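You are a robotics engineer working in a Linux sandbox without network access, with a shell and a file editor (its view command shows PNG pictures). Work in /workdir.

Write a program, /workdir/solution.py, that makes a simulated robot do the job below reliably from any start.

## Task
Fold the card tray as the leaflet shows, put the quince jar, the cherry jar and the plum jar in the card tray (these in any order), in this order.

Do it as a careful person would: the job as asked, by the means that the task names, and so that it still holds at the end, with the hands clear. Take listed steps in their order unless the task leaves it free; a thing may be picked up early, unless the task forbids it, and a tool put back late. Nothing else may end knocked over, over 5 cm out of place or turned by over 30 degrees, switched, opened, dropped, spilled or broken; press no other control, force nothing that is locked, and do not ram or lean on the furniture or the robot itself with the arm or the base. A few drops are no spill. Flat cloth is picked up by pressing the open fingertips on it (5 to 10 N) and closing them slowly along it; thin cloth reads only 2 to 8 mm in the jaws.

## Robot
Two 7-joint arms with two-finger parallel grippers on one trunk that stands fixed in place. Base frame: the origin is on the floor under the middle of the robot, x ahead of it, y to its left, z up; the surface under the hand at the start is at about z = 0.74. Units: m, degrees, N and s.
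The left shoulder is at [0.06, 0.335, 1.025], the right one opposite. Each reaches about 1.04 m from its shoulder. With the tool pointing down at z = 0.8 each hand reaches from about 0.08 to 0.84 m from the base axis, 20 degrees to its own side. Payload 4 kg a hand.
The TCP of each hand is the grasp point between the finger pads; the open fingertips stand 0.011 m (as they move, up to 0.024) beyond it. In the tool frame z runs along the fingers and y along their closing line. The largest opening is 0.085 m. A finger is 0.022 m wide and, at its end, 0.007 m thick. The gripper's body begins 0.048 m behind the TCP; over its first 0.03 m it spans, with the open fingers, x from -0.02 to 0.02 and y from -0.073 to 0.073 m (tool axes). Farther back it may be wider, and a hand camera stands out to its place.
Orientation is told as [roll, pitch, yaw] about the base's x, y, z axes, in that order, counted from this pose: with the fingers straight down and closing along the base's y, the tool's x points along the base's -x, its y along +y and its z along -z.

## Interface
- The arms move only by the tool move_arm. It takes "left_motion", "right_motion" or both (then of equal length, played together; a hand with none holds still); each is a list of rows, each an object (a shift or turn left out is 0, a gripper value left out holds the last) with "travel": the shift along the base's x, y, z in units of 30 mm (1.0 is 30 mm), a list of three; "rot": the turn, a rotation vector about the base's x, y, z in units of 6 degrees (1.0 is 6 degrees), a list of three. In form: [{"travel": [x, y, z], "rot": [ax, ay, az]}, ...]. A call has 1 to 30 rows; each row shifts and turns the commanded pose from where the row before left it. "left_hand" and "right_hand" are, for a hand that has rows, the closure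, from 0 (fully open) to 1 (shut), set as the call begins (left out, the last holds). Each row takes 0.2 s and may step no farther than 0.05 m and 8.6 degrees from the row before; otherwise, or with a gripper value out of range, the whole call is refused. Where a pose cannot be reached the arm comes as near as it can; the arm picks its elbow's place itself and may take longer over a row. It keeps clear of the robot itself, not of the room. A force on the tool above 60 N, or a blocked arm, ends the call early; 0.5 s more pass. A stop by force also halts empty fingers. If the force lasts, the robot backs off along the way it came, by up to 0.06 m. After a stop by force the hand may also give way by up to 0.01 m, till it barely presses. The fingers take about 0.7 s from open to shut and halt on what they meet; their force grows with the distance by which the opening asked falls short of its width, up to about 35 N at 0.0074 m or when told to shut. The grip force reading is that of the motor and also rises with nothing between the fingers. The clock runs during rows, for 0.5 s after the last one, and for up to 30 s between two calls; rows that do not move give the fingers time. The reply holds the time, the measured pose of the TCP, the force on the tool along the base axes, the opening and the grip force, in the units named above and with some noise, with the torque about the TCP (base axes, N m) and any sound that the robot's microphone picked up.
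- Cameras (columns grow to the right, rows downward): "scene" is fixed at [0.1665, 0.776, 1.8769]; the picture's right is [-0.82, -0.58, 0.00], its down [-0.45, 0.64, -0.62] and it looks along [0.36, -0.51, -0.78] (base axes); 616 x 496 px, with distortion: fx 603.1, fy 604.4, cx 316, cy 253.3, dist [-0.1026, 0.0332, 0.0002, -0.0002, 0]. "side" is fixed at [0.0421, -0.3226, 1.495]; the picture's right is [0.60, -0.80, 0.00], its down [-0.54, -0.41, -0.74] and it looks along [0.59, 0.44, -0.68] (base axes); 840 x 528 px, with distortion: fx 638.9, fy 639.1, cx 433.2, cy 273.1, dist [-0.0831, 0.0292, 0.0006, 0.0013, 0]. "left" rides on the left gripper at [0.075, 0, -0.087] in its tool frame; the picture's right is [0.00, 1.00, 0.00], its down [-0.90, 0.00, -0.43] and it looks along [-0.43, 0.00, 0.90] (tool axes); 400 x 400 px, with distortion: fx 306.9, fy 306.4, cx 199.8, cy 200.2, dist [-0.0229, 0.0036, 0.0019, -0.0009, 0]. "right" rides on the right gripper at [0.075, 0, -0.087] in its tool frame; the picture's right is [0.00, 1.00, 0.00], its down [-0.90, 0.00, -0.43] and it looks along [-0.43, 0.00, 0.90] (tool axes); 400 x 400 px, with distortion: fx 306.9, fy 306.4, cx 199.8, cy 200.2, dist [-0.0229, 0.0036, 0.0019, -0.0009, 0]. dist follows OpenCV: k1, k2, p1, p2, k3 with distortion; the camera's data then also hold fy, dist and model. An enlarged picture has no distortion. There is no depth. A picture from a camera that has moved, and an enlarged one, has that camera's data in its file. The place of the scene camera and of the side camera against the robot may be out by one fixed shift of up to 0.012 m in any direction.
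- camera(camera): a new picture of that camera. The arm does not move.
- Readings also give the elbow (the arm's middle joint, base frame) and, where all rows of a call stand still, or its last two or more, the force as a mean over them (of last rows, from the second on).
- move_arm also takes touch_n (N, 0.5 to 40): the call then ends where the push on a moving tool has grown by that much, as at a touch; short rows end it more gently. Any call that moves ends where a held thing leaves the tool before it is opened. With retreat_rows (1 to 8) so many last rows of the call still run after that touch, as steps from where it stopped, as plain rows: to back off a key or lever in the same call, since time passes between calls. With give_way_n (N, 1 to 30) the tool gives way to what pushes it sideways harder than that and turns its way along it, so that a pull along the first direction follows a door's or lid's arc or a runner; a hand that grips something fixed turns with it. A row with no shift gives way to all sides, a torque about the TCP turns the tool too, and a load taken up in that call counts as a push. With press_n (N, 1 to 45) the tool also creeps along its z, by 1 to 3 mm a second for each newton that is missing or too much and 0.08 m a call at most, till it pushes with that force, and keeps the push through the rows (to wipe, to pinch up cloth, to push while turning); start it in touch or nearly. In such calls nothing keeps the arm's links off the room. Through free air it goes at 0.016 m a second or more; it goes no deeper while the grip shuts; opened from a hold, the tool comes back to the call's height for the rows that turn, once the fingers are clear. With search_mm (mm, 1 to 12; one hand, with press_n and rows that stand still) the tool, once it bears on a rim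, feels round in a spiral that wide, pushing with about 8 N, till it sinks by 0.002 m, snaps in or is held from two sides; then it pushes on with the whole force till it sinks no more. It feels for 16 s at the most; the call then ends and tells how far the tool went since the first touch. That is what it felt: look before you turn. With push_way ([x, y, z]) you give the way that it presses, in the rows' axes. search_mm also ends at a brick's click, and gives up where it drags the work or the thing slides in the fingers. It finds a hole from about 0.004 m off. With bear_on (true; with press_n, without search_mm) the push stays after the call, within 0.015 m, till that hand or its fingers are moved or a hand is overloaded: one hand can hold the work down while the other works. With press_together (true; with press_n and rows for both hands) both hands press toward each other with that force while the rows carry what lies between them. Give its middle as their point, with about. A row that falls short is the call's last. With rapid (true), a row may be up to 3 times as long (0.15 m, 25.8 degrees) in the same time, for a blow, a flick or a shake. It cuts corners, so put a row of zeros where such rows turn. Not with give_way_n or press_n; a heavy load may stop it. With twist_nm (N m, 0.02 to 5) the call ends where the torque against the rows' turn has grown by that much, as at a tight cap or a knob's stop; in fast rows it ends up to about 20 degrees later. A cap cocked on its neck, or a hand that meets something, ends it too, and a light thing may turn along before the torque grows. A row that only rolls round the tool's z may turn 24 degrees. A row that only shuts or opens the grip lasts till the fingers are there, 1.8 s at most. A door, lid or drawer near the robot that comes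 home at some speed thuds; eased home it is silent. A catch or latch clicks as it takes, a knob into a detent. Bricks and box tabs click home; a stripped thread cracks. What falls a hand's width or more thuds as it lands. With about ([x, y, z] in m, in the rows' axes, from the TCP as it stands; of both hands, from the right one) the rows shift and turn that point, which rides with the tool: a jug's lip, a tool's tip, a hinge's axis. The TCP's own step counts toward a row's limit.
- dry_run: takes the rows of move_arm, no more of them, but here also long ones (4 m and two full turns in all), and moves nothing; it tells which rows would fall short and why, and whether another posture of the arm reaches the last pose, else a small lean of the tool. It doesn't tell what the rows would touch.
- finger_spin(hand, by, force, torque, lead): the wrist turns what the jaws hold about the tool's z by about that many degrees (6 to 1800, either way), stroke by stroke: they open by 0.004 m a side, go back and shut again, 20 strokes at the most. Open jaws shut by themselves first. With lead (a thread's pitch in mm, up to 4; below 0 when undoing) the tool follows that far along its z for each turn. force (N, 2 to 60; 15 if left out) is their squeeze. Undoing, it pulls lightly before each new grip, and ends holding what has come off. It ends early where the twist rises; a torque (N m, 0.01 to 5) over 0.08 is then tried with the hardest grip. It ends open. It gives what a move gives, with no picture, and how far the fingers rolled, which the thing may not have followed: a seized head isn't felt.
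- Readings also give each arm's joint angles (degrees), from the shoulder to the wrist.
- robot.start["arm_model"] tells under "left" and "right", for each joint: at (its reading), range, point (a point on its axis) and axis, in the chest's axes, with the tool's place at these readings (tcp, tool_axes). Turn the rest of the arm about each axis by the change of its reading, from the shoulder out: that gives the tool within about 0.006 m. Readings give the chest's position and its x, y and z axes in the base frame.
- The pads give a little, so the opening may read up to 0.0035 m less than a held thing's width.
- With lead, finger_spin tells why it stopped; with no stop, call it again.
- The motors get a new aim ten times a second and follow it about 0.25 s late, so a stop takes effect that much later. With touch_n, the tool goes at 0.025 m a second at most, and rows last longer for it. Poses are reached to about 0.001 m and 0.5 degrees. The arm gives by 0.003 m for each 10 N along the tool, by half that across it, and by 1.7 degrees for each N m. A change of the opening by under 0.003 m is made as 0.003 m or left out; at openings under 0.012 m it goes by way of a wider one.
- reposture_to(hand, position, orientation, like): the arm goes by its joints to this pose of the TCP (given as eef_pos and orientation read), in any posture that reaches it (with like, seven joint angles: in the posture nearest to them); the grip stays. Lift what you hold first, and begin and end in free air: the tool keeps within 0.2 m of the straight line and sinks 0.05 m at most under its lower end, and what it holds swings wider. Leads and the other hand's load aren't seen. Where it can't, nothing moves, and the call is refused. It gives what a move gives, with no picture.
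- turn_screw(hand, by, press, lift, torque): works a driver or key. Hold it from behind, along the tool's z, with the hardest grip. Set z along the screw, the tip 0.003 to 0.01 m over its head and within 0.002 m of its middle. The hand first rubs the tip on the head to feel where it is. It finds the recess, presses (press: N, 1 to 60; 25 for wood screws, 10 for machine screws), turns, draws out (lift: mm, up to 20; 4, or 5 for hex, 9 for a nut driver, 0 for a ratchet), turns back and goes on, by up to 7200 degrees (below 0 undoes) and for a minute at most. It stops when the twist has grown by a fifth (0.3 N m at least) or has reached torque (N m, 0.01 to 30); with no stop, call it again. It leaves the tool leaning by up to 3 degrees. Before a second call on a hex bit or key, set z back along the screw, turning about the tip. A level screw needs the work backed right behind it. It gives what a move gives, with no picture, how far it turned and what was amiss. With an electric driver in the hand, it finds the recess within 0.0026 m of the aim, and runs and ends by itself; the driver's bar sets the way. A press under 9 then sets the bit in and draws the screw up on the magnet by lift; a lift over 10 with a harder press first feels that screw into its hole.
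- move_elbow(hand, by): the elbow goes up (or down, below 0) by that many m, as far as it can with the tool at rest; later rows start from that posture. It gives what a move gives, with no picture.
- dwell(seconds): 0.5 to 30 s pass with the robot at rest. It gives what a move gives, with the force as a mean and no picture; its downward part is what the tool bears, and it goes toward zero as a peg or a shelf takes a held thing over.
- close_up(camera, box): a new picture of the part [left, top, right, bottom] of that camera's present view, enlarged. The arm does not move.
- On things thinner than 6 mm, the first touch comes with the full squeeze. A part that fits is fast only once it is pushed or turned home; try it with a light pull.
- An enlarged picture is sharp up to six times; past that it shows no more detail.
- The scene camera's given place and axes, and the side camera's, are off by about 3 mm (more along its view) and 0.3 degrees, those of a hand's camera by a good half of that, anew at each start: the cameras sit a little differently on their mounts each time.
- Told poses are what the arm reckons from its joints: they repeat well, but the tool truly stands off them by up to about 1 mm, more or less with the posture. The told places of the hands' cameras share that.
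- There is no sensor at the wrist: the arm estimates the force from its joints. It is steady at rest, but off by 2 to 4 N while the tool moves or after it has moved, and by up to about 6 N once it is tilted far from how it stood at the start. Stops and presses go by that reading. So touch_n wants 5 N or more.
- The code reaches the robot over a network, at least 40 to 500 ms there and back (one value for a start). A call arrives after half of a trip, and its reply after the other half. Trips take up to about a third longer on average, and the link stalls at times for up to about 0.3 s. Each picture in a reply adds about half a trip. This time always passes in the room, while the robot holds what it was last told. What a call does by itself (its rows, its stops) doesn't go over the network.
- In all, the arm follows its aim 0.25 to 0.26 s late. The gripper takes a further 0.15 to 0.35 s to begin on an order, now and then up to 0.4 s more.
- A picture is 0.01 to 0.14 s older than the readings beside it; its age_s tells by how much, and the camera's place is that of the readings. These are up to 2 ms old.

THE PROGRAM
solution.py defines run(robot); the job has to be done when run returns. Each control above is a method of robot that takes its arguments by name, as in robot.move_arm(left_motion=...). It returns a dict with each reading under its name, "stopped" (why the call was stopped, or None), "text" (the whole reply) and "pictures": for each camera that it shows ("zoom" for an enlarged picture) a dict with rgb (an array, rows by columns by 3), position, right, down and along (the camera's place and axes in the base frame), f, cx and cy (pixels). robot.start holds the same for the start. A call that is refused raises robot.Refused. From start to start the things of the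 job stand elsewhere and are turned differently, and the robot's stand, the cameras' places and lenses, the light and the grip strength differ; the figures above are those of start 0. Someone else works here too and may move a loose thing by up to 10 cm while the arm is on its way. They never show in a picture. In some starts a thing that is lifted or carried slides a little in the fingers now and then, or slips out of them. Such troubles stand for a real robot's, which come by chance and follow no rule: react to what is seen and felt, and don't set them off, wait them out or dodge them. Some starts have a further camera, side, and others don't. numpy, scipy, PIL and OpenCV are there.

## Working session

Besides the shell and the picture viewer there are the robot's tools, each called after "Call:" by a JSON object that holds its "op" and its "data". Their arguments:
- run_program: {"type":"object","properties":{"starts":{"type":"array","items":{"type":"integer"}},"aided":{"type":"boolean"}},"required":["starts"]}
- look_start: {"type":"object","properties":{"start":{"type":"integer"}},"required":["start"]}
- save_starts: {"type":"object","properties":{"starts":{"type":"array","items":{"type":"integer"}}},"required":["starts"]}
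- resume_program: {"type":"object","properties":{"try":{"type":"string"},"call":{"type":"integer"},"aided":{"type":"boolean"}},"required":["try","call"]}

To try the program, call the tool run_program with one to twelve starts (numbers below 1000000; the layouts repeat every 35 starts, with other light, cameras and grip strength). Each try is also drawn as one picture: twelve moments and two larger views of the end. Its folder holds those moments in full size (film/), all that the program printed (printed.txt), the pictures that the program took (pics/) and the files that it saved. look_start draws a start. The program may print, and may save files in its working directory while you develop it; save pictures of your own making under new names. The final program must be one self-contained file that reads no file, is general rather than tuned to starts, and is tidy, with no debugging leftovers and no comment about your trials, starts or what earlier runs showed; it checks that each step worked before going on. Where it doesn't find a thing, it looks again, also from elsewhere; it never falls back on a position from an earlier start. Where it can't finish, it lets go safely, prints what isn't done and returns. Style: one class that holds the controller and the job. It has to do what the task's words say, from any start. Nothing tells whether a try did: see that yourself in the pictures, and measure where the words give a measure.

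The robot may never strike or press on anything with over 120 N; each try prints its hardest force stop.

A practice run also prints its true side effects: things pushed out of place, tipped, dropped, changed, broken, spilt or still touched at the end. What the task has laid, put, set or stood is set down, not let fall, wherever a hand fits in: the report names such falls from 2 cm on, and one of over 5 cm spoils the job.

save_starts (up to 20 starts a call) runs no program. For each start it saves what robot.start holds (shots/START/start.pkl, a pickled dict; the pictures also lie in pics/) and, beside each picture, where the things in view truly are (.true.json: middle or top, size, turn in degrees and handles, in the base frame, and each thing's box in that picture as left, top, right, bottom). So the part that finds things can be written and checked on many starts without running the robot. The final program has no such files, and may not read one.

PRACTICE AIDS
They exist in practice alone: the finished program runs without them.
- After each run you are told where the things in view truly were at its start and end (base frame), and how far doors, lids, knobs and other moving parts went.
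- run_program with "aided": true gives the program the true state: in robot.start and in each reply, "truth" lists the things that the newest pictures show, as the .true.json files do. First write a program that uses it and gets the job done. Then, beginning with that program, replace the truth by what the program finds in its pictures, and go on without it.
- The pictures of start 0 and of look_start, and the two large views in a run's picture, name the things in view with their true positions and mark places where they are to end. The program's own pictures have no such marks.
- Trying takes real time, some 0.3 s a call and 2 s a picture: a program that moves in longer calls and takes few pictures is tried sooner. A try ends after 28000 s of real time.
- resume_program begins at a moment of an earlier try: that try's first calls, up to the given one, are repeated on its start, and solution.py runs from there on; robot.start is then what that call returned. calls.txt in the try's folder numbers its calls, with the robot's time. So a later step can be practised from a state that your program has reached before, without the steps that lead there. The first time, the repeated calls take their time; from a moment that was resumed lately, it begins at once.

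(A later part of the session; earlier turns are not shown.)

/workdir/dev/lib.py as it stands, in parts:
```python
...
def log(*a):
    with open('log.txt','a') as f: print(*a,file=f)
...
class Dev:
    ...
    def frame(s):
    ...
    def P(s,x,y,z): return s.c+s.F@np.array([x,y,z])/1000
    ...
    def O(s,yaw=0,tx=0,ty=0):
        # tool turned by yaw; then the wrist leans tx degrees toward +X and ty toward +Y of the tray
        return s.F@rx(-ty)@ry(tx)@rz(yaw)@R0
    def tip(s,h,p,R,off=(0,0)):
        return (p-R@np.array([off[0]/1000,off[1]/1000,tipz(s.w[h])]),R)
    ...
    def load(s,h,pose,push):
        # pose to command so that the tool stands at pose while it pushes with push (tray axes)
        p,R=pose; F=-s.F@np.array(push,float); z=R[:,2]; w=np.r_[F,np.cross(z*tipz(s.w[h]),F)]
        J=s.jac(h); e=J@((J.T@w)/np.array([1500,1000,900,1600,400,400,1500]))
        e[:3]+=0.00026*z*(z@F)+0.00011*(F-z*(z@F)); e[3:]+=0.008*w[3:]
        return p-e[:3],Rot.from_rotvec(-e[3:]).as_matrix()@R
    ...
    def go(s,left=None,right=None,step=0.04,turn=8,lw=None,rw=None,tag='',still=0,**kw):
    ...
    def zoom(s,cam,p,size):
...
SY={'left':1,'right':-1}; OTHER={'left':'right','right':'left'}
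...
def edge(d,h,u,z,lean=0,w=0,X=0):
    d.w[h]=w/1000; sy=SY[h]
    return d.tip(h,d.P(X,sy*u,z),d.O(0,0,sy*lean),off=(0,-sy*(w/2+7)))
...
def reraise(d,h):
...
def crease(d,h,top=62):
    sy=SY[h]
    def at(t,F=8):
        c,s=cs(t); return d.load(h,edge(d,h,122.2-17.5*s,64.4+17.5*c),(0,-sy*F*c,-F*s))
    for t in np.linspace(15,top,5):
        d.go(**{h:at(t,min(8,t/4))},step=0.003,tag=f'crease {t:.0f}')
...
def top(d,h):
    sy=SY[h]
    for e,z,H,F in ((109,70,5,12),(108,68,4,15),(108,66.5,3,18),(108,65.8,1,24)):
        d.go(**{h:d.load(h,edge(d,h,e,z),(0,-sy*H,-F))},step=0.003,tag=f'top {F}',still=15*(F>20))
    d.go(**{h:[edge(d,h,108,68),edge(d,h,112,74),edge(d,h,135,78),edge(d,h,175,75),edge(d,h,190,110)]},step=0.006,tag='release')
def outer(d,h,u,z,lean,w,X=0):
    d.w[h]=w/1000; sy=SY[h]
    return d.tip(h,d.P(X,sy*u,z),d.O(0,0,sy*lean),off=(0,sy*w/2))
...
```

```bash
cd /workdir; cat dev/mk.sh lg.sh last.sh; for f in dev/e22.py dev/e25.py dev/e26.py; do echo "#### $f"; cat $f; done; ls -t dev | head -5
```

```text
#!/bin/bash
cd /workdir/dev; (echo "RESUME=None"; [ -n "$2" ] && python3 res.py $2 $3; cat lib.py $1) > ../solution.py; sed -n 2p ../solution.py | grep -o '#.*'
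#!/bin/bash
# lg.sh range dropregex [run]
D=${3:+$(ls -d /workdir/runs/$3*/)}; D=${D:-$(/workdir/last.sh)}
sed -E "s/ +/ /g; s/\[ /[/g; s/ e\[[^]]*\],[0-9.]+//g; s/ w0.0//; s/ [LR]BE=[0-9.?]+//g; s/ a-?0 t0//; s/ (${2:-XX})=[-0-9.?]+//g" ${D}log.txt | cut -c1-220 | sed -n "${1:-1,\$}p"
#!/bin/bash
ls -d /workdir/runs/*/ | sort | tail -1
#### dev/e22.py
def run(robot):
    d=Dev(robot); d.frame(); log(d.c,d.a)
    H=Holder(d,'left',100,25); H.press(35)
    lever(d,H,'right',-1,-20)
    d.go(right=d.tip('right',d.P(0,-140,150),d.O()),left=d.tip('left',d.P(0,100,150),H.R)); d.frame()
    H=Holder(d,'left',-100,25); H.press(35)
    lever(d,H,'right',1,-20,N=7,th0=ang(d,'back wall'))
    d.go(right=d.tip('right',d.P(150,-60,150),d.O()),left=d.tip('left',d.P(0,25,100),H.R)); d.frame()
    H=Holder(d,'left',0,25); H.press(35)
    wall(d,H,1,'right',-20,ang(d,'back wall'),wait=15)
    d.go(right=d.tip('right',d.P(0,-120,130),d.O()))
    wall(d,H,-1,'right',-20,ang(d,'front wall'),wait=15)
    d.frame()
    d.go(right=d.tip('right',d.P(-95,-160,110),d.O()))
    ear(d,-1,'right'); ear(d,1,'right')
    d.go(right=d.tip('right',d.P(0,-200,130),d.O()))
    H.off(130)
    d.go(left=[d.tip('left',d.P(95,160,130),d.O())],tag='away')
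    d.frame()
    H=Holder(d,'right',0,-35,tilt=8); H.press(32)
    ear(d,1,'left'); ear(d,-1,'left')
    d.go(left=d.tip('left',d.P(0,260,130),d.O()))
    curl(d,'left'); raise_end(d,'left')
    H.off(120)
    pull(d,'right')
    d.zoom('side',d.P(0,0,40),0.4); d.zoom('scene',d.P(0,0,40),0.4)
    d.show('both')
    h='left'; sy=1; R=d.O()
    def Q(u,z,w):
        d.w[h]=w/1000; return d.tip(h,d.P(0,sy*(u-w/2),z),R)
    for u,z in [(128,60),(126,50),(125,40),(125,30)]:
        d.go(left=Q(u,z,46),step=0.005,tag=f'down {z}')
    d.zoom('side',d.P(0,120,40),0.22)
    for w in [38,30,24,18,14,11,8]:
        d.go(left=Q(125,28,w),lw=w/1000,step=0.003,still=2,tag=f'close {w}')
        log('   grip',d.last['left_gripper_force'])
    d.zoom('side',d.P(0,120,40),0.22)
    d.go(left=Q(130,28,24),lw=0.024,still=3,tag='open')
    d.go(left=Q(130,100,24),step=0.02,tag='up')
    d.zoom('side',d.P(0,120,40),0.22)
    d.show('both')
#### dev/e25.py
def run(robot):
    d=Dev(robot); d.frame(); log(d.c,d.a); d.w['left']=0; d.w['right']=0
    pull2(d,'left')
    h='right'
    d.zoom('scene',d.P(0,0,60),0.4)
    reraise(d,h)
    crease(d,h)
    d.zoom('scene',d.P(0,-120,60),0.25)
    roll(d,h)
    d.zoom('scene',d.P(0,-120,60),0.25)
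    d.go(right=edge(d,h,100,8,0,36),rw=0.036,still=3,tag='open')
    d.go(right=edge(d,h,100,100,0,36),step=0.02,tag='up')
    d.zoom('scene',d.P(0,-120,60),0.25)
#### dev/e26.py
def run(robot):
    d=Dev(robot); d.frame(); log(d.c,d.a); d.w['right']=0
    h='right'
    roll2(d,h)
    d.zoom('scene',d.P(0,-120,60),0.25)
    d.go(right=edge(d,h,95,12,0,36),rw=0.036,still=3,tag='open')
    d.go(right=edge(d,h,95,100,0,36),step=0.02,tag='up')
    d.zoom('scene',d.P(0,-120,60),0.25)
lib.py
e26.py
e25.py
e24.py
mk.sh
```

```bash
cd /workdir; ls runs | tail -8; for r in 041 042 043; do echo "## $r"; ./lg.sh '1,$' 'LFE|RFE|LOW|LIW|LWT' $r; done; cat dev/res.py dev/sheet.py
```

```text
036_start20
037_start20
038_start20
039_start20
040_start20
041_start20
042_start20
043_start20
## 041
[0.497 0.081 0.74 ] -9.0
[1] top 12 R tip[-1.2 -111.9 69.8] F[1.7 -1.6 12.3] BW=90.2 ROW=90.4 RWT=45.9 RIW=46.1 |[0 0 1] 
[2] top 15 R tip[-1.2 -110.6 67.4] F[2.8 -0.2 11.6] FW=91.2 BW=90.2? ROW=90.3 RWT=63.8 RIW=39.4 |[0 0 1] 
[3] top 18 R tip[-1.2 -111.6 64. ] F[2.5 1.2 11.9] FW=91.2 BW=90.2? ROW=89.0 RWT=86.3 RIW=34.3 |[0 0 1] 
[4] top 24 R tip[-1.4 -112.3 62.1] F[1.9 1.7 16.1] FW=91.2 BW=90.2? ROW=88.5 RWT=98.2 RIW=32.9 |[0 0 1] 
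[5] release R tip[-1.3 -196.4 109.7] F[0.8 0.4 -0.7] FW=91.2? BW=90.4 ROW=50.3 RWT=54.9 RIW=27.5 |[0 0 1] 
[8] open R tip[-1.6 -197.1 103.8] F[0.6 -0. 1. ] w49.6 FW=91.2? BW=90.4 ROW=50.3 RWT=54.9 RIW=27.5 |[0 0 1] 
[9] push 140 R tip[-1.4 -172. 88.8] F[1.4 0.3 0.5] w49.6 FW=91.2? BW=90.4 ROW=50.3 RWT=54.9 RIW=27.5 |[0 0 1] 
[10] push 115 R tip[-1.3 -146.7 87.1] F[0.8 -0.8 1.5] w49.6 FW=91.2? BW=90.5 ROW=59.9 RWT=59.5 RIW=27.5 |[0 0 1] 
[11] push 95 R tip[-1.1 -126.1 79.1] F[1.6 -1.1 0.6] w49.6 FW=91.2? BW=90.5 ROW=68.9 RWT=66.3 RIW=30.1 |[0 0 1] 
[12] push 82 R tip[-1.2 -112.7 69.5] F[1. -0.7 1.3] w49.6 FW=91.5 BW=90.5? ROW=74.3 RWT=71.5 RIW=32.5 |[0 0 1] 
[13] push 78 R tip[-1.4 -110. 65.1] F[-1.6 -3.6 12.4] w50.8 g3 FW=91.5 BW=90.5? ROW=74.6 RWT=79.2 RIW=28.9 |[0 0 1] 
[14] down 50 R tip[0.7 -104.3 53.9] F[1.8 -7.3 9.9] w52.8 g6 FW=91.2 BW=90.5? ROW=90.4 RWT=85.2 RIW=32.3 |[1 7 1] a1 t0 
[15] down 35 R tip[0.3 -101.3 38.2] F[2.1 -3.8 7.7] w55.6 g4 FW=91.2? BW=91.2 ROW=90.4 RWT=98.2 RIW=43.3 |[1 13 1] a1 t0 
[16] close 40 R tip[-0.2 -106. 33.3] F[2.2 -3. 7.9] w49.2 g6 FW=91.2? BW=91.2 ROW=90.4 RWT=99.3 RIW=58.5 |[1 13 1] a1 t0 
[17] close 30 R tip[0.1 -106.5 32.6] F[1.8 2.1 8.7] w48.4 g9 FW=91.2? BW=91.2 ROW=90.4 RWT=98.5 RIW=60.7 |[1 13 1] a1 t0 
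[18] close 24 R tip[0.1 -106.5 32.5] F[1.1 4.5 13.6] w48.4 g8 FW=91.2? BW=91.2 ROW=90.4 RWT=98.5 RIW=60.7 |[1 13 1] a1 t0 
[19] close 18 R tip[0.1 -106.5 32.3] F[1. 8.3 15.7] w48.0 g8 FW=91.2? BW=91.2 ROW=90.3 RWT=98.5 RIW=60.8 |[1 13 1] a1 t0 
[20] close 14 R tip[0.1 -106.7 32.5] F[0.8 10.3 18.3] w48.0 g7 FW=91.2? BW=91.2 ROW=90.2 RWT=98.5 RIW=60.9 |[1 13 1] a1 t0 
[21] close 11 R tip[0.2 -106.8 31.7] F[0.8 10.4 20.8] w48.4 g9 FW=91.2? BW=91.2 ROW=90.1 RWT=98.5 RIW=61.0 |[1 13 1] a1 t0 
[22] close 8 R tip[0.3 -106.6 29.8] F[0.1 10.7 22.4] w49.2 g10 FW=91.2? BW=91.2 ROW=90.0 RWT=98.4 RIW=61.4 |[1 13 1] a1 t0 
[24] open R tip[0.2 -106.8 28. ] F[0.2 10.6 21.4] w50.4 g10 FW=91.2? BW=91.2 ROW=89.8 RWT=98.3 RIW=61.7 |[1 13 1] a1 t0 
[25] up R tip[-0.6 -120.8 65.5] F[0.6 -0.2 0.6] w36.4 FW=91.2? BW=88.4 ROW=67.9 RWT=72.5 RIW=40.5 |[1 0 1] stopped in row 4 (right hand): the held thing left the tool
## 042
[0.497 0.081 0.74 ] -9.0
[1] open R tip[-0.6 -181.5 107.8] F[1. -0.6 0.2] w53.6 FW=91.4 BW=90.4 ROW=50.3 RWT=54.9 RIW=27.5 |[0 0 1] 
[2] push 182 R tip[-1.8 -158.3 80.7] F[0.7 -1.1 0.3] w53.6 FW=91.4 BW=90.5 ROW=50.3 RWT=54.9 RIW=27.5 |[0 0 1] 
[3] push 168 R tip[-1.2 -144.5 61.2] F[0.4 -2.2 1.2] w54.0 FW=91.5 BW=90.5 ROW=51.8 RWT=71.3 RIW=32.9 |[0 0 1] 
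[4] push 150 R tip[-1.3 -125.4 55.8] F[0.8 -1.4 2.4] w53.6 FW=91.5 BW=90.5 ROW=66.1 RWT=75.7 RIW=34.2 |[0 0 1] 
[5] push 135 R tip[-0.9 -108.5 51.2] F[0.3 -2.2 1.8] w54.0 FW=91.6 BW=90.5 ROW=78.6 RWT=74.2 RIW=40.0 |[0 0 1] 
[6] push 126 R tip[-1.2 -99.3 44.3] F[0.3 -1.8 1.7] w54.0 FW=91.3 BW=90.6 ROW=88.5 RWT=76.8 RIW=41.4 |[0 0 1] 
[7] close 42 R tip[-1.4 -104.3 35.9] F[1.1 -2.9 2.1] w40.8 FW=91.2 BW=90.3 ROW=89.4 RWT=87.9 RIW=45.2 |[0 1 1] 
[8] close 32 R tip[-1.4 -108.5 29.5] F[2.1 -1.4 4.9] w31.6 FW=91.2 BW=90.3 ROW=90.4 RWT=98.9 RIW=47.8 |[0 1 1] 
[9] close 24 R tip[-1.4 -111.8 25.6] F[0.5 -1.5 8. ] w23.6 g5 FW=91.2 BW=90.3 ROW=90.3 RWT=98.8 RIW=60.3 |[0 1 1] 
[10] close 18 R tip[-1.8 -112.9 25.4] F[-1. -1.3 12.1] w22.3 g14 FW=91.2 BW=90.3 ROW=89.1 RWT=97.8 RIW=63.2 |[0 1 1] 
[11] close 14 R tip[-1.8 -113.1 25.4] F[-1.3 1.1 14.1] w22.1 g26 FW=91.2 BW=90.3 ROW=89.1 RWT=95.7 RIW=66.1 |[0 1 1] 
[12] close 11 R tip[-1.9 -113.3 25.3] F[-1.1 3. 18.3] w21.6 g26 FW=91.2 BW=90.4 ROW=89.1 RWT=94.9 RIW=67.2 |[0 1 1] 
[13] close 8 R tip[-1.8 -113.5 25.2] F[-2.5 2.6 25. ] w21.6 g26 FW=91.2 BW=90.4 ROW=89.1 RWT=94.3 RIW=68.0 |[0 1 1] 
[16] open R tip[-2.2 -116.8 13. ] F[0.1 3.4 3.7] w36.7 FW=91.2 BW=90.3 ROW=89.1 RWT=95.4 RIW=66.5 |[0 1 1] 
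[17] up R tip[-1.3 -120.2 99.6] F[0.5 0.3 -0.6] w36.4 FW=91.3 BW=90.4 ROW=51.2 RWT=57.6 RIW=37.9 |[-1 -3 8] a0 t3 
## 043
[0.497 0.081 0.74 ] -9.0
[1] open R tip[-0.6 -181.5 107.8] F[1. -0.6 0.2] w53.6 FW=91.4 BW=90.4 ROW=50.3 RWT=54.9 RIW=27.5 |[0 0 1] 
[2] push 182 R tip[-1.8 -158.3 80.7] F[0.7 -1.1 0.3] w53.6 FW=91.4 BW=90.5 ROW=50.3 RWT=54.9 RIW=27.5 |[0 0 1] 
[3] push 168 R tip[-1.2 -144.5 61.2] F[0.4 -2.2 1.2] w54.0 FW=91.5 BW=90.5 ROW=51.8 RWT=71.3 RIW=32.9 |[0 0 1] 
[4] push 150 R tip[-1.3 -125.4 55.8] F[0.8 -1.4 2.4] w53.6 FW=91.5 BW=90.5 ROW=66.1 RWT=75.7 RIW=34.2 |[0 0 1] 
[5] push 135 R tip[-1.3 -108.8 50.8] F[0.8 -2.1 1.3] w54.0 FW=91.6 BW=90.5 ROW=78.9 RWT=74.2 RIW=40.2 |[0 0 1] 
[6] push 126 R tip[-2.1 -99.7 44.8] F[-0.8 -2. 1.7] w54.0 FW=91.3 BW=90.6 ROW=88.1 RWT=77.0 RIW=41.2 |[-1 0 1] 
[7] close 42 R tip[-0.9 -103.9 36.2] F[1.2 -0.8 1.5] w42.4 FW=89.8 BW=88.4 ROW=89.0 RWT=87.4 RIW=44.4 |[0 0 1] stopped in row 5 (right hand): the held thing left the tool
[8] close 32 R tip[-0.2 -109.3 32.4] F[0.8 -0.8 3.9] w31.2 FW=89.6 BW=88.1 ROW=89.2 RWT=98.1 RIW=47.4 |[0 0 1] 
[9] close 24 R tip[-0.3 -113.4 29.9] F[0.5 0.8 2.2] w22.8 FW=89.7 BW=88.1 ROW=89.4 RWT=98.4 RIW=59.5 |[0 0 1] stopped in row 3 (right hand): the held thing left the tool
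[10] close 18 R tip[-0.1 -115.8 30.2] F[-0. 0.7 0.7] w20.4 g8 FW=89.3 BW=87.1 ROW=89.1 RWT=95.9 RIW=65.8 |[-1 -1 2] 
[11] close 14 R tip[-0.1 -117.2 31.4] F[0.3 2.8 -0.2] w19.6 g16 FW=89.2 BW=86.9 ROW=89.0 RWT=92.0 RIW=71.3 |[-1 -2 2] 
[12] close 11 R tip[-0.2 -118.2 32.1] F[0.6 3.4 0.6] w18.7 g29 FW=89.1 BW=86.9 ROW=89.0 RWT=89.4 RIW=75.0 |[-1 -3 2] 
[13] close 8 R tip[-0.1 -119.4 31.8] F[1.1 4. 1. ] w18.7 g29 FW=89.1 BW=86.9 ROW=89.0 RWT=88.6 RIW=76.1 |[-1 -3 2] 
[14] close 8 R tip[0.1 -119.6 30.5] F[-0.3 -0.1 8.3] w18.7 g28 FW=89.1 BW=86.9 ROW=89.0 RWT=88.2 RIW=76.7 |[0 -4 1] 
[15] close 8 R tip[0.1 -119.6 30.5] F[-3. -3. 19.3] w18.4 g29 FW=89.1 BW=86.9 ROW=89.0 RWT=87.8 RIW=77.3 |[0 -4 1] 
[16] close 8 R tip[0.2 -119.6 30.4] F[-4.8 -5.8 31.8] w18.4 g29 FW=88.7 BW=86.7 ROW=89.0 RWT=87.3 RIW=77.9 |[0 -4 1] 
[19] open R tip[-0. -120.3 12.1] F[2.5 0.6 1.1] w36.4 FW=88.6 BW=86.5 ROW=88.9 RWT=88.4 RIW=73.6 |[0 -4 1] 
[20] up R tip[0.3 -120.8 100.5] F[2.1 -0.5 -0.7] w36.4 FW=88.6 BW=86.5 ROW=50.7 RWT=57.1 RIW=44.7 |[0 -6 6] a0 t2 
import sys,glob,pickle,re
D=glob.glob(f'/workdir/runs/{sys.argv[1]}*/')[0]; n=int(sys.argv[2])
k=sum(1 for l in open(D+'calls.txt') if 'move_arm' in l and int(l.split()[0])<=n)
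f=open(D+'raw.pkl','rb'); recs=[]
while True:
    try: recs.append(pickle.load(f))
    except EOFError: break
tot=sum(1 for l in open(D+'calls.txt') if 'move_arm' in l)
tag,hs,cmd,r=recs[k-1-(tot-len(recs))]
print('RESUME=',{h:(p.tolist(),R.tolist()) for h,(p,R) in cmd.items()},' #',tag)
import sys,glob,cv2,numpy as np,os
os.path.exists("/workdir/view/sheet.png") and os.remove("/workdir/view/sheet.png")
D=sorted(glob.glob('/workdir/runs/*/'))[-1] if len(sys.argv)<2 or sys.argv[1]=='-' else glob.glob(f'/workdir/runs/{sys.argv[1]}*/')[0]
pat=sys.argv[2] if len(sys.argv)>2 else '*zoom'
cols=int(sys.argv[3]) if len(sys.argv)>3 else 4
h=int(sys.argv[4]) if len(sys.argv)>4 else 360
fs=sorted(glob.glob(D+f'pics/{pat}.png'))
if len(sys.argv)>5: fs=eval('fs['+sys.argv[5]+']')
ims=[]
for f in fs:
    im=cv2.imread(f); w=int(h*1.25); k=h/im.shape[0]; im=cv2.resize(im,None,fx=k,fy=k,interpolation=cv2.INTER_AREA)
    t=np.zeros((h,w,3),'u1'); x=max(0,(im.shape[1]-w)//2); im=im[:h,x:x+w]; t[:im.shape[0],:im.shape[1]]=im
    cv2.putText(t,os.path.basename(f)[:-4],(3,14),0,0.5,(0,0,255),1); ims.append(t)
cols=min(cols,len(ims))
while len(ims)%cols: ims.append(ims[0]*0)
cv2.imwrite('/workdir/view/sheet.png',np.vstack([np.hstack(ims[i:i+cols]) for i in range(0,len(ims),cols)]))
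```

```bash
cd /workdir; python3 - <<'E'
import json
t=json.load(open('shots/20/pics/000_scene.true.json')) if True else None
print(json.dumps(t)[:6000])
E
ls shots/20/pics runs/043*/ runs/043*/pics | head -60
```

```text
{"time_s": 0.0, "things": [{"name": "card tray", "centre": [0.498, 0.08, 0.741], "size": [0.246, 0.133, 0.003], "yaw": -98.0, "tilt": 0, "foot_top_z": [0.74, 0.743], "box": [275, 246, 382, 294]}, {"name": "quince jar", "centre": [0.54, 0.473, 0.776], "size": [0.054, 0.054, 0.072], "yaw": -148.0, "tilt": 0, "foot_top_z": [0.74, 0.812], "box": [480, 241, 509, 275]}, {"name": "card tray inside", "top": [0.502, 0.08, 0.743], "size": [0.202, 0.106], "yaw": -98.0}, {"name": "cherry jar", "centre": [0.515, -0.421, 0.776], "size": [0.054, 0.054, 0.072], "yaw": -160.0, "tilt": 0, "foot_top_z": [0.74, 0.812], "box": [95, 271, 129, 307]}, {"name": "plum jar", "centre": [0.5, -0.311, 0.776], "size": [0.054, 0.054, 0.072], "yaw": -101.0, "tilt": 0, "foot_top_z": [0.74, 0.812], "box": [145, 261, 175, 296]}, {"name": "card tray front wall", "centre": [0.401, 0.095, 0.741], "moves": "turns", "axis": [0.14, 0.99, 0.0], "pivot": [0.432, 0.09, 0.741], "now": 0.0, "shut_open": [90.0, 0.0], "box": [281, 227, 377, 248]}, {"name": "card tray left front ear", "centre": [0.424, 0.243, 0.741], "handles": [[0.431, 0.266, 0.741]], "moves": "turns", "axis": [0.99, -0.14, 0.0], "pivot": [0.417, 0.213, 0.741], "now": 0.0, "shut_open": [90.0, 0.0], "box": [375, 228, 402, 248]}, {"name": "card tray left outer wall", "centre": [0.52, 0.234, 0.741], "moves": "turns", "axis": [0.99, -0.14, 0.0], "pivot": [0.516, 0.202, 0.741], "now": 0.0, "shut_open": [90.0, 0.0], "box": [378, 247, 410, 295]}, {"name": "card tray right inner wall", "centre": [0.465, -0.141, 0.741], "handles": [[0.462, -0.164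, 0.741]], "moves": "turns", "axis": [-0.99, 0.14, 0.0], "pivot": [0.47, -0.111, 0.741], "now": 0.0, "shut_open": [90.0, 0.0], "box": [220, 246, 251, 291]}, {"name": "card tray left wall top", "centre": [0.525, 0.268, 0.741], "moves": "turns", "axis": [0.99, -0.14, 0.0], "pivot": [0.525, 0.265, 0.741], "now": 0.0, "shut_open": [90.0, 0.0], "box": [403, 249, 411, 293]}, {"name": "card tray right wall top", "centre": [0.47, -0.108, 0.741], "moves": "turns", "axis": [-0.99, 0.14, 0.0], "pivot": [0.471, -0.104, 0.741], "now": 0.0, "shut_open": [90.0, 0.0], "box": [245, 246, 254, 291]}, {"name": "card tray back wall", "centre": [0.595, 0.066, 0.741], "moves": "turns", "axis": [-0.14, -0.99, 0.0], "pivot": [0.564, 0.071, 0.741], "now": 0.0, "shut_open": [90.0, 0.0], "box": [274, 291, 382, 318]}, {"name": "card tray left inner wall", "centre": [0.53, 0.302, 0.741], "handles": [[0.534, 0.325, 0.741]], "moves": "turns", "axis": [0.99, -0.14, 0.0], "pivot": [0.526, 0.271, 0.741], "now": 0.0, "shut_open": [90.0, 0.0], "box": [406, 249, 438, 293]}, {"name": "card tray left back ear", "centre": [0.615, 0.215, 0.741], "handles": [[0.615, 0.24, 0.741]], "moves": "turns", "axis": [0.99, -0.14, 0.0], "pivot": [0.613, 0.185, 0.741], "now": 0.0, "shut_open": [90.0, 0.0], "box": [381, 295, 409, 317]}, {"name": "card tray right outer wall", "centre": [0.475, -0.073, 0.741], "moves": "turns", "axis": [-0.99, 0.14, 0.0], "pivot": [0.48, -0.042, 0.741], "now": 0.0, "shut_open": [90.0, 0.0], "box": [248, 245, 279, 292]}, {"name": "card tray right front ear", "centre": [0.38, -0.054, 0.741], "handles": [[0.381, -0.079, 0.741]], "moves": "turns", "axis": [-0.99, 0.14, 0.0], "pivot": [0.383, -0.024, 0.741], "now": 0.0, "shut_open": [90.0, 0.0], "box": [256, 228, 282, 245]}]}
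runs/043_start20/:
calls.txt
film
film.png
log.txt
pics
printed.txt
raw.pkl
solution.py

runs/043_start20/pics:
182_scene.json
182_scene.png
183_zoom.json
183_zoom.png
186_zoom.json
186_zoom.png

shots/20/pics:
000_left.json
000_left.png
000_left.true.json
000_right.json
000_right.png
000_right.true.json
000_scene.json
000_scene.png
000_scene.true.json
000_side.json
000_side.png
000_side.true.json
```

```bash
cd /workdir; sed -i "/assert abs(d.last\[h+'_contact_force'\]\[2\])>12/d" dev/lib.py; cat >> dev/lib.py <<'E'
def roll3(d,h,lean=-4):
    w=54; O=lambda *a: outer(d,h,*a)
    d.go(**{h:O(205,95,30,w),h[0]+'w':w/1000},still=3,tag='open')
    for u,z,l in [(182,68,30),(168,48,30),(150,45,25),(135,45,12),(126,45,0)]:
        d.go(**{h:O(u,z,l,w)},step=0.008,tag=f'push {u}')
    for w,z in [(51,30),(45,22),(38,15),(30,10),(24,9),(19,9),(15,9),(12,9),(9,9),(6,9)]:
        l=lean*(w<35)
        d.go(**{h:O(125-38*np.sin(np.radians(l)),z,l,w),h[0]+'w':w/1000},step=0.003,still=2,tag=f'close {w}')
E
cat > dev/e27.py <<'E'
def run(robot):
    d=Dev(robot); d.frame(); log(d.c,d.a); d.w['right']=0
    h='right'
    roll3(d,h)
    d.zoom('scene',d.P(0,-120,60),0.25)
    for w in (12,16,22,34,50):
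        d.go(right=outer(d,h,127+w*.15,9,0,w),rw=w/1000,still=3,tag='open')
    d.go(right=outer(d,h,135,100,0,50),step=0.02,tag='up')
    d.zoom('scene',d.P(0,-120,60),0.25)
E
dev/mk.sh e27.py 041 124
```

```text
# release
```

Call:
{"op": "resume_program", "data": {"try": "041_start20", "call": 124, "aided": true}}

```text
start 20: the program ran to its end; ended at 344 s after 25 calls; force stops 0; side effects: harvest left front ear is still touched; harvest left back ear is still touched; picture: runs/044_start20/film.png
truly, at the start (base frame, m): card tray middle [0.498, 0.08, 0.741], turned -98.0 degrees; quince jar middle [0.54, 0.473, 0.776], turned -148.0 degrees; card tray inside top [0.502, 0.08, 0.743], turned -98.0 degrees; cherry jar middle [0.515, -0.421, 0.776], turned -160.0 degrees; plum jar middle [0.5, -0.311, 0.776], turned -101.0 degrees; card tray front wall middle [0.401, 0.095, 0.741], turned to 0.0 degrees (shut 90.0, open 0.0); card tray left front ear middle [0.424, 0.243, 0.741], turned to 0.0 degrees (shut 90.0, open 0.0); card tray left outer wall middle [0.52, 0.234, 0.741], turned to 0.0 degrees (shut 90.0, open 0.0); card tray right inner wall middle [0.465, -0.141, 0.741], turned to 0.0 degrees (shut 90.0, open 0.0); card tray left wall top middle [0.525, 0.268, 0.741], turned to 0.0 degrees (shut 90.0, open 0.0); card tray right wall top middle [0.47, -0.108, 0.741], turned to 0.0 degrees (shut 90.0, open 0.0); card tray back wall middle [0.595, 0.066, 0.741], turned to 0.0 degrees (shut 90.0, open 0.0); card tray left inner wall middle [0.53, 0.302, 0.741], turned to 0.0 degrees (shut 90.0, open 0.0); card tray left back ear middle [0.615, 0.215, 0.741], turned to 0.0 degrees (shut 90.0, open 0.0); card tray right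 outer wall middle [0.475, -0.073, 0.741], turned to 0.0 degrees (shut 90.0, open 0.0); card tray right front ear middle [0.38, -0.054, 0.741], turned to 0.0 degrees (shut 90.0, open 0.0)
truly, at the end (base frame, m): card tray middle [0.497, 0.079, 0.742], turned -99.0 degrees; quince jar middle [0.54, 0.473, 0.776], turned -148.0 degrees; card tray inside top [0.501, 0.078, 0.744], turned -99.0 degrees; cherry jar middle [0.515, -0.421, 0.776], turned -160.0 degrees; plum jar middle [0.5, -0.311, 0.776], turned -101.0 degrees; card tray right wall top middle [0.479, -0.039, 0.807], turned to 79.6 degrees (shut 90.0, open 0.0); card tray left back ear middle [0.554, 0.196, 0.773], turned to 82.4 degrees (shut 90.0, open 0.0); card tray left front ear middle [0.478, 0.207, 0.773], turned to 83.4 degrees (shut 90.0, open 0.0); card tray left outer wall middle [0.52, 0.226, 0.76], turned to 37.2 degrees (shut 90.0, open 0.0); card tray left wall top middle [0.524, 0.254, 0.781], turned to 1.2 degrees (shut 90.0, open 0.0); card tray left inner wall middle [0.526, 0.27, 0.811], turned to 25.7 degrees (shut 90.0, open 0.0); card tray right inner wall middle [0.48, -0.036, 0.776], turned to 99.6 degrees (shut 90.0, open 0.0); card tray right outer wall middle [0.479, -0.043, 0.775], turned to 89.6 degrees (shut 90.0, open 0.0); card tray right front ear middle [0.442, -0.034, 0.775], turned to 89.6 degrees (shut 90.0, open 0.0); card tray right back ear middle [0.517, -0.045, 0.775], turned to 89.6 degrees (shut 90.0, open 0.0); card tray back wall middle [0.565, 0.069, 0.774], turned to 87.2 degrees (shut 90.0, open 0.0)
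truly, parts that move: card tray front wall turns from 90 (shut) to 0 (open) degrees: 0 at the start, 0 to 91.6 on the way, 88 at the end; card tray left front ear turns from 90 (shut) to 0 (open) degrees: 0 at the start, 0 to 88.1 on the way, 83.4 at the end; card tray left outer wall turns from 90 (shut) to 0 (open) degrees: 0 at the start, 0 to 38 on the way, 37.2 at the end; card tray right inner wall turns from 90 (shut) to 0 (open) degrees: 0 at the start, 0 to 108.5 on the way, 99.6 at the end; card tray left wall top turns from 90 (shut) to 0 (open) degrees: 0 at the start, 0 to 1.3 on the way, 1.2 at the end; card tray right wall top turns from 90 (shut) to 0 (open) degrees: 0 at the start, 0 to 98.2 on the way, 79.6 at the end; card tray back wall turns from 90 (shut) to 0 (open) degrees: 0 at the start, 0 to 90.6 on the way, 87.2 at the end; card tray left inner wall turns from 90 (shut) to 0 (open) degrees: 0 at the start, 0 to 25.9 on the way, 25.7 at the end
```

```bash
cd /workdir; ./lg.sh '6,$' 'LFE|RFE|LOW|LIW|LWT'; python3 dev/sheet.py - '*zoom' 2 500
```

```text
[5] push 135 R tip[-0.8 -108.7 51.4] F[0.1 -2.4 2.1] w54.0 FW=91.6 BW=90.5 ROW=78.4 RWT=73.8 RIW=40.5 |[0 0 1] 
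[6] push 126 R tip[-1.4 -99.2 45. ] F[-0.8 -2.1 1.9] w54.0 FW=91.3 BW=90.6 ROW=88.3 RWT=77.5 RIW=40.0 |[-1 0 1] 
[7] close 51 R tip[-1.1 -99.8 32.8] F[1.7 -0.5 1.1] w50.4 FW=89.9 BW=88.8 ROW=89.9 RWT=85.6 RIW=42.8 |[-1 0 1] stopped in row 5 (right hand): the held thing left the tool
[8] close 45 R tip[0.1 -102.4 21.7] F[0.5 -0.9 1.3] w43.7 FW=89.7 BW=88.6 ROW=89.0 RWT=96.5 RIW=44.7 |[0 1 1] 
[9] close 38 R tip[0. -105.3 15. ] F[1. -0.5 2.5] w39.1 FW=89.8 BW=88.6 ROW=89.1 RWT=98.2 RIW=51.3 |[0 1 1] 
[10] close 30 R tip[0.2 -111.6 11.9] F[0.3 0.2 4.9] w30.7 g5 FW=89.8 BW=88.6 ROW=89.3 RWT=98.2 RIW=62.5 |[0 1 1] 
[11] close 24 R tip[0.5 -113.8 11.8] F[1.7 1.6 6.3] w25.2 g4 FW=89.9 BW=89.0 ROW=90.1 RWT=83.8 RIW=81.3 |[0 0 1] 
[12] close 19 R tip[-0.1 -118.4 8.2] F[1.1 0.3 0.5] w19.2 FW=89.0 BW=88.4 ROW=89.8 RWT=69.7 RIW=108.5 |[1 1 1] stopped in row 3 (right hand): the held thing left the tool
[13] close 15 R tip[-0.1 -120.2 8.3] F[0.8 -0.6 -0.1] w15.1 FW=88.7 BW=88.0 ROW=89.8 RWT=69.6 RIW=108.4 |[1 1 1] 
[14] close 12 R tip[-0.4 -120.8 9. ] F[-0.5 -0.2 1.7] w10.8 g20 FW=88.4 BW=87.6 ROW=90.4 RWT=72.7 RIW=107.4 |[0 0 2] 
[15] close 9 R tip[-0.4 -121.7 8.9] F[0.2 1.9 0. ] w11.2 g4 FW=88.3 BW=87.5 ROW=90.3 RWT=79.2 RIW=101.2 |[0 -1 2] 
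[16] close 6 R tip[-0.4 -122.4 9.6] F[0.9 3.7 2.1] w10.3 g15 FW=88.3 BW=87.4 ROW=90.4 RWT=79.0 RIW=101.3 |[0 -2 2] 
[19] open R tip[-0.3 -122.9 9.3] F[0.7 1.2 -0.4] w12.4 FW=88.1 BW=87.3 ROW=89.6 RWT=79.2 RIW=100.0 |[0 -2 2] 
[20] open R tip[-0.5 -121.9 9. ] F[0.9 0.7 -0.8] w15.6 FW=88.1 BW=87.3 ROW=89.6 RWT=79.3 RIW=99.9 |[0 -2 2] 
[21] open R tip[0.2 -119.5 8.7] F[0.5 0.3 0. ] w21.6 FW=88.0 BW=87.3 ROW=89.6 RWT=79.4 RIW=99.8 |[0 -2 3] 
[22] open R tip[-0.1 -115.2 9.3] F[1.2 -0.1 -0.8] w34.3 FW=88.0 BW=87.2 ROW=89.6 RWT=79.5 RIW=99.8 |[0 -2 3] 
[23] open R tip[0.2 -109.5 9. ] F[0.9 -0.5 -0.5] w50.4 FW=88.0 BW=87.2 ROW=89.6 RWT=79.5 RIW=99.7 |[0 -2 3] 
[24] up R tip[0.1 -110.7 100.1] F[0.6 -0. -1. ] w50.4 FW=88.0 BW=87.2 ROW=89.6 RWT=79.6 RIW=99.7 |[0 -2 2] 
```

View /workdir/view/sheet.png

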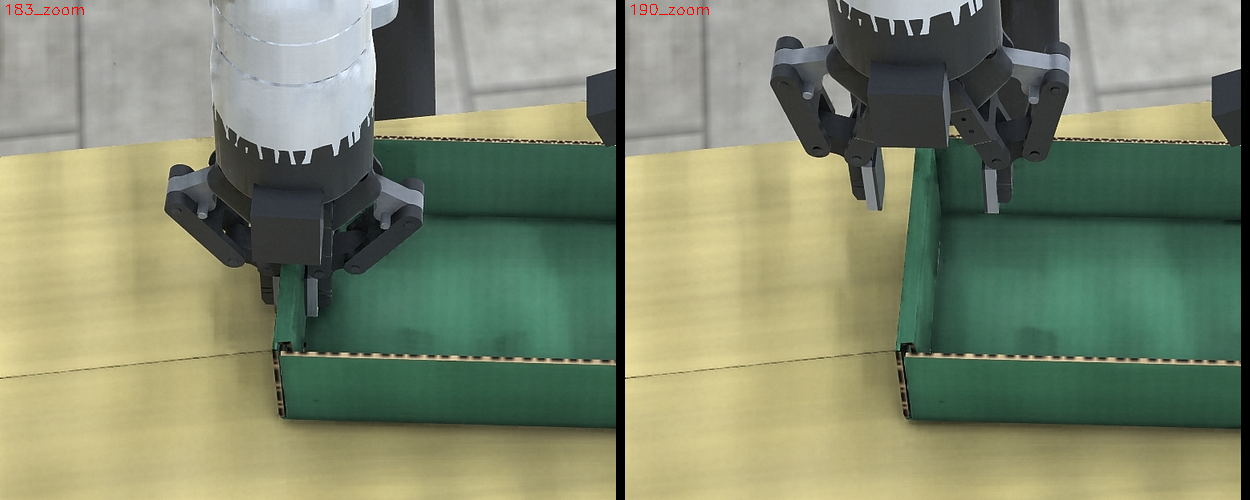

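```bash
cd /workdir; tail -5 runs/044*/calls.txt | cut -c1-150; cat > dev/e28.py <<'E'
def run(robot):
    d=Dev(robot); d.frame(); log(d.c,d.a); d.w['right']=0
    h='right'
    T=lambda X,z: d.tip(h,d.P(X,-119,z),d.O())
    d.go(right=T(0,85),rw=0,still=2,tag='over')
    for F in (5,10,15,20,25,32,40):
        d.go(right=d.load(h,T(0,66),(0,0,-F)),step=0.004,still=2,tag=f'press {F}')
    d.go(right=T(0,100),step=0.01,tag='up')
    d.zoom('scene',d.P(0,-120,60),0.2)
    d.zoom('right',d.P(0,-110,20),0.2)
E
dev/mk.sh e28.py 044 189
```

```text
145 339.4 s move_arm
146 340.8 s move_arm
147 342.3 s move_arm
148 343.9 s move_arm
149 344.1 s close_up
# up
```

```bash
cd /workdir; dev/mk.sh e28.py 044 148
```

```text
# up
```

Call:
{"op": "resume_program", "data": {"try": "044_start20", "call": 148, "aided": true}}

```text
start 20: the program ran to its end; ended at 359 s after 13 calls; force stops 0; side effects: harvest left front ear is still touched; harvest left back ear is still touched; picture: runs/045_start20/film.png
truly, at the start (base frame, m): card tray middle [0.498, 0.08, 0.741], turned -98.0 degrees; quince jar middle [0.54, 0.473, 0.776], turned -148.0 degrees; card tray inside top [0.502, 0.08, 0.743], turned -98.0 degrees; cherry jar middle [0.515, -0.421, 0.776], turned -160.0 degrees; plum jar middle [0.5, -0.311, 0.776], turned -101.0 degrees; card tray front wall middle [0.401, 0.095, 0.741], turned to 0.0 degrees (shut 90.0, open 0.0); card tray left front ear middle [0.424, 0.243, 0.741], turned to 0.0 degrees (shut 90.0, open 0.0); card tray left outer wall middle [0.52, 0.234, 0.741], turned to 0.0 degrees (shut 90.0, open 0.0); card tray right inner wall middle [0.465, -0.141, 0.741], turned to 0.0 degrees (shut 90.0, open 0.0); card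 tray left wall top middle [0.525, 0.268, 0.741], turned to 0.0 degrees (shut 90.0, open 0.0); card tray right wall top middle [0.47, -0.108, 0.741], turned to 0.0 degrees (shut 90.0, open 0.0); card tray back wall middle [0.595, 0.066, 0.741], turned to 0.0 degrees (shut 90.0, open 0.0); card tray left inner wall middle [0.53, 0.302, 0.741], turned to 0.0 degrees (shut 90.0, open 0.0); card tray left back ear middle [0.615, 0.215, 0.741], turned to 0.0 degrees (shut 90.0, open 0.0); card tray right outer wall middle [0.475, -0.073, 0.741], turned to 0.0 degrees (shut 90.0, open 0.0); card tray right front ear middle [0.38, -0.054, 0.741], turned to 0.0 degrees (shut 90.0, open 0.0)
truly, at the end (base frame, m): card tray middle [0.497, 0.079, 0.742], turned -99.0 degrees; quince jar middle [0.54, 0.473, 0.776], turned -148.0 degrees; card tray inside top [0.501, 0.078, 0.743], turned -99.0 degrees; cherry jar middle [0.515, -0.421, 0.776], turned -160.0 degrees; plum jar middle [0.5, -0.311, 0.776], turned -101.0 degrees; card tray left back ear middle [0.554, 0.196, 0.773], turned to 82.3 degrees (shut 90.0, open 0.0); card tray right wall top middle [0.479, -0.04, 0.805], turned to 94.4 degrees (shut 90.0, open 0.0); card tray left front ear middle [0.478, 0.207, 0.773], turned to 83.3 degrees (shut 90.0, open 0.0); card tray left outer wall middle [0.52, 0.226, 0.761], turned to 37.0 degrees (shut 90.0, open 0.0); card tray left wall top middle [0.524, 0.254, 0.782], turned to 1.2 degrees (shut 90.0, open 0.0); card tray left inner wall middle [0.526, 0.27, 0.811], turned to 25.7 degrees (shut 90.0, open 0.0); card tray right outer wall middle [0.479, -0.043, 0.774], turned to 89.6 degrees (shut 90.0, open 0.0); card tray right inner wall middle [0.48, -0.036, 0.773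], turned to 84.9 degrees (shut 90.0, open 0.0); card tray right front ear middle [0.442, -0.034, 0.773], turned to 89.6 degrees (shut 90.0, open 0.0); card tray back wall middle [0.565, 0.069, 0.773], turned to 87.2 degrees (shut 90.0, open 0.0); card tray front wall middle [0.43, 0.089, 0.773], turned to 88.0 degrees (shut 90.0, open 0.0)
truly, parts that move: card tray front wall turns from 90 (shut) to 0 (open) degrees: 0 at the start, 0 to 91.6 on the way, 88 at the end; card tray left front ear turns from 90 (shut) to 0 (open) degrees: 0 at the start, 0 to 88.1 on the way, 83.3 at the end; card tray left outer wall turns from 90 (shut) to 0 (open) degrees: 0 at the start, 0 to 38 on the way, 37 at the end; card tray right inner wall turns from 90 (shut) to 0 (open) degrees: 0 at the start, 0 to 108.5 on the way, 84.9 at the end; card tray left wall top turns from 90 (shut) to 0 (open) degrees: 0 at the start, 0 to 1.3 on the way, 1.2 at the end; card tray right wall top turns from 90 (shut) to 0 (open) degrees: 0 at the start, 0 to 98.2 on the way, 94.4 at the end; card tray back wall turns from 90 (shut) to 0 (open) degrees: 0 at the start, 0 to 90.6 on the way, 87.2 at the end; card tray left inner wall turns from 90 (shut) to 0 (open) degrees: 0 at the start, 0 to 25.9 on the way, 25.7 at the end
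```

```bash
cd /workdir; ./lg.sh '1,$' 'LFE|RFE|LOW|LIW|LWT'; python3 dev/sheet.py - '*zoom' 2 500
```

```text
[0.497 0.079 0.74 ] -9.0
[1] over R tip[-0.1 -119.1 85. ] F[1.1 -0.4 0.2] FW=88.0 BW=87.2 ROW=89.6 RWT=79.6 RIW=99.6 |[0 0 2] 
[2] press 5 R tip[-0.3 -119.3 66.2] F[-0.4 -1.4 7.3] FW=88.0 BW=87.2 ROW=90.2 RWT=80.5 RIW=98.7 |[0 0 1] heard: click, click
[3] press 10 R tip[-0.2 -119. 66.1] F[0.2 -1.6 11.8] FW=88.0 BW=87.2 ROW=90.4 RWT=80.5 RIW=98.7 |[0 0 1] 
[4] press 15 R tip[-0.3 -119.1 65.9] F[-0.6 -1. 14.9] FW=88.0 BW=87.2 ROW=90.3 RWT=82.1 RIW=97.2 |[0 0 1] 
[5] press 20 R tip[-0.1 -119. 65.5] F[-0. -0.4 19.2] FW=88.0 BW=87.2 ROW=90.3 RWT=86.3 RIW=93.0 |[0 0 1] 
[6] press 25 R tip[-0.2 -119.2 65.3] F[-0.7 0.3 22.5] FW=88.0 BW=87.2 ROW=90.1 RWT=88.8 RIW=90.6 |[0 0 1] 
[7] press 32 R tip[-0.1 -118.9 65. ] F[-0.1 -0. 27.1] FW=88.0 BW=87.2 ROW=90.2 RWT=92.2 RIW=88.2 |[0 0 1] 
[8] press 40 R tip[-0.4 -118.5 65. ] F[-0.2 -0.1 35.5] FW=88.0 BW=87.2 ROW=90.3 RWT=94.1 RIW=86.3 |[0 0 1] 
[9] up R tip[0.4 -119.2 101.2] F[0.1 -0.2 -0.6] FW=88.0 BW=87.2 ROW=89.6 RWT=94.4 RIW=84.9 |[0 0 2] 
```

View /workdir/view/sheet.png

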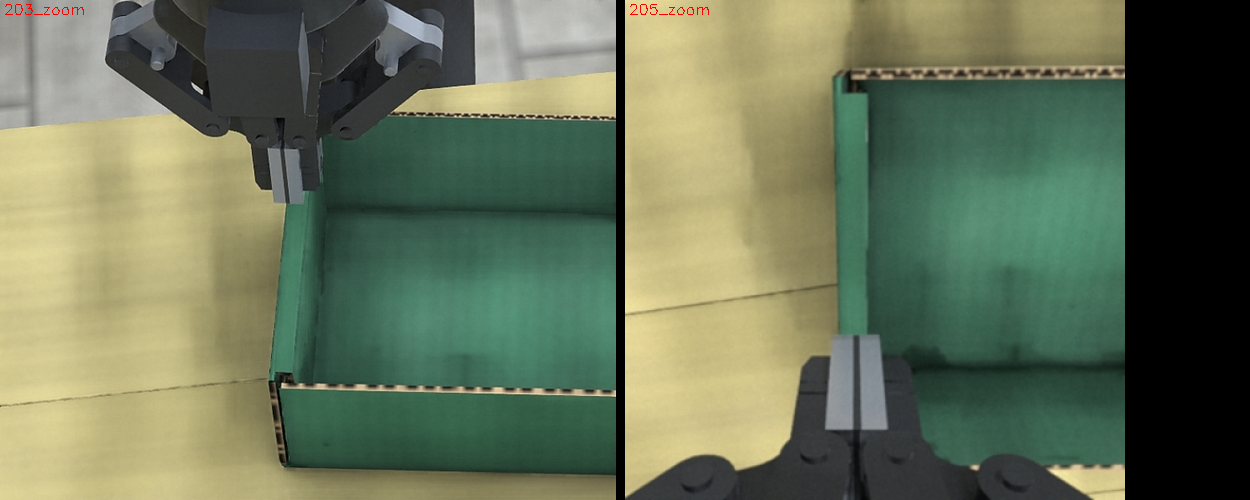

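```bash
cd /workdir; cat >> dev/lib.py <<'E'
def unpull(d,h):
    sy=SY[h]; R=d.O(90*sy)
    T=lambda u,z: d.tip(h,d.P(0,sy*u,z),R)
    d.go(**{h:[T(121,62)]},step=0.004,tag='unbear')
    d.go(**{h:[T(121,72)]},step=0.004,tag='unbear')
    d.go(**{h:[T(90,85),T(80,170)]},step=0.02,tag='off')
def openout(d,h):
    for w in (14,24,44):
        d.go(**{h:outer(d,h,127+w*.2,9,0,w),h[0]+'w':w/1000},still=2,tag='open')
    d.go(**{h:outer(d,h,138,90,0,44)},step=0.02,tag='up')
def click(d,h,Fs=(8,25)):
    d.w[h]=0
    T=lambda X,z: d.tip(h,d.P(X,SY[h]*119,z),d.O())
    d.go(**{h:T(0,85),h[0]+'w':0},still=2,tag='over')
    for F in Fs:
        d.go(**{h:d.load(h,T(0,66),(0,0,-F))},step=0.004,still=2,tag=f'press {F}')
E
cat > dev/e29.py <<'E'
def run(robot):
    d=Dev(robot); d.frame(); log(d.c,d.a); d.w['right']=0
    h='left'
    unpull(d,h)
    d.go(left=edge(d,h,200,170),lw=0,tag='turn')
    reraise(d,h)
    crease(d,h); top(d,h); roll3(d,h); openout(d,h); click(d,h)
    d.go(right=d.tip('right',d.P(0,-125,130),d.O()),left=d.tip('left',d.P(0,125,130),d.O()),step=0.01,tag='up')
    d.zoom('scene',d.P(0,0,60),0.35)
E
dev/mk.sh e29.py 045 154
```

```text
# press 25
```

Call:
{"op": "resume_program", "data": {"try": "045_start20", "call": 154, "aided": true}}

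```text
start 20: the program ran to its end; ended at 428 s after 45 calls; force stops 0; side effects: harvest left inner is still touched; picture: runs/046_start20/film.png
truly, at the start (base frame, m): card tray middle [0.498, 0.08, 0.741], turned -98.0 degrees; quince jar middle [0.54, 0.473, 0.776], turned -148.0 degrees; card tray inside top [0.502, 0.08, 0.743], turned -98.0 degrees; cherry jar middle [0.515, -0.421, 0.776], turned -160.0 degrees; plum jar middle [0.5, -0.311, 0.776], turned -101.0 degrees; card tray front wall middle [0.401, 0.095, 0.741], turned to 0.0 degrees (shut 90.0, open 0.0); card tray left front ear middle [0.424, 0.243, 0.741], turned to 0.0 degrees (shut 90.0, open 0.0); card tray left outer wall middle [0.52, 0.234, 0.741], turned to 0.0 degrees (shut 90.0, open 0.0); card tray right inner wall middle [0.465, -0.141, 0.741], turned to 0.0 degrees (shut 90.0, open 0.0); card tray left wall top middle [0.525, 0.268, 0.741], turned to 0.0 degrees (shut 90.0, open 0.0); card tray right wall top middle [0.47, -0.108, 0.741], turned to 0.0 degrees (shut 90.0, open 0.0); card tray back wall middle [0.595, 0.066, 0.741], turned to 0.0 degrees (shut 90.0, open 0.0); card tray left inner wall middle [0.53, 0.302, 0.741], turned to 0.0 degrees (shut 90.0, open 0.0); card tray left back ear middle [0.615, 0.215, 0.741], turned to 0.0 degrees (shut 90.0, open 0.0); card tray right outer wall middle [0.475, -0.073, 0.741], turned to 0.0 degrees (shut 90.0, open 0.0); card tray right front ear middle [0.38, -0.054, 0.741], turned to 0.0 degrees (shut 90.0, open 0.0)
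truly, at the end (base frame, m): card tray middle [0.488, 0.024, 0.769], turned -99.0 degrees; quince jar middle [0.54, 0.473, 0.776], turned -148.0 degrees; card tray inside top [0.492, 0.023, 0.77], turned -99.0 degrees; cherry jar middle [0.515, -0.421, 0.776], turned -160.0 degrees; plum jar middle [0.5, -0.311, 0.776], turned -101.0 degrees; card tray left inner wall middle [0.516, 0.203, 0.86], turned to 59.8 degrees (shut 90.0, open 0.0); card tray left wall top middle [0.516, 0.2, 0.828], turned to 1.6 degrees (shut 90.0, open 0.0); card tray left outer wall middle [0.511, 0.17, 0.811], turned to 16.2 degrees (shut 90.0, open 0.0); card tray left back ear middle [0.545, 0.134, 0.827], turned to 74.0 degrees (shut 90.0, open 0.0); card tray left front ear middle [0.468, 0.147, 0.827], turned to 73.9 degrees (shut 90.0, open 0.0); card tray right wall top middle [0.467, -0.106, 0.804], turned to 89.9 degrees (shut 90.0, open 0.0); card tray back wall middle [0.554, 0.006, 0.799], turned to 87.6 degrees (shut 90.0, open 0.0); card tray front wall middle [0.42, 0.027, 0.8], turned to 87.8 degrees (shut 90.0, open 0.0); card tray right inner wall middle [0.469, -0.095, 0.774], turned to 89.5 degrees (shut 90.0, open 0.0); card tray right outer wall middle [0.468, -0.102, 0.772], turned to 89.5 degrees (shut 90.0, open 0.0); card tray right back ear middle [0.506, -0.105, 0.773], turned to 89.6 degrees (shut 90.0, open 0.0)
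truly, parts that move: card tray front wall turns from 90 (shut) to 0 (open) degrees: 0 at the start, 0 to 88 on the way, 87.8 at the end; card tray left front ear turns from 90 (shut) to 0 (open) degrees: 0 at the start, 0 to 90.2 on the way, 73.9 at the end; card tray left outer wall turns from 90 (shut) to 0 (open) degrees: 0 at the start, 0 to 90.5 on the way, 16.2 at the end; card tray right inner wall turns from 90 (shut) to 0 (open) degrees: 0 at the start, 0 to 99.7 on the way, 89.5 at the end; card tray left wall top turns from 90 (shut) to 0 (open) degrees: 0 at the start, -0.7 to 13.4 on the way, 1.6 at the end; card tray right wall top turns from 90 (shut) to 0 (open) degrees: 0 at the start, 0 to 89.9 on the way, 89.9 at the end; card tray back wall turns from 90 (shut) to 0 (open) degrees: 0 at the start, 0 to 87.6 on the way, 87.6 at the end; card tray left inner wall turns from 90 (shut) to 0 (open) degrees: 0 at the start, 0 to 110.3 on the way, 59.8 at the end
```

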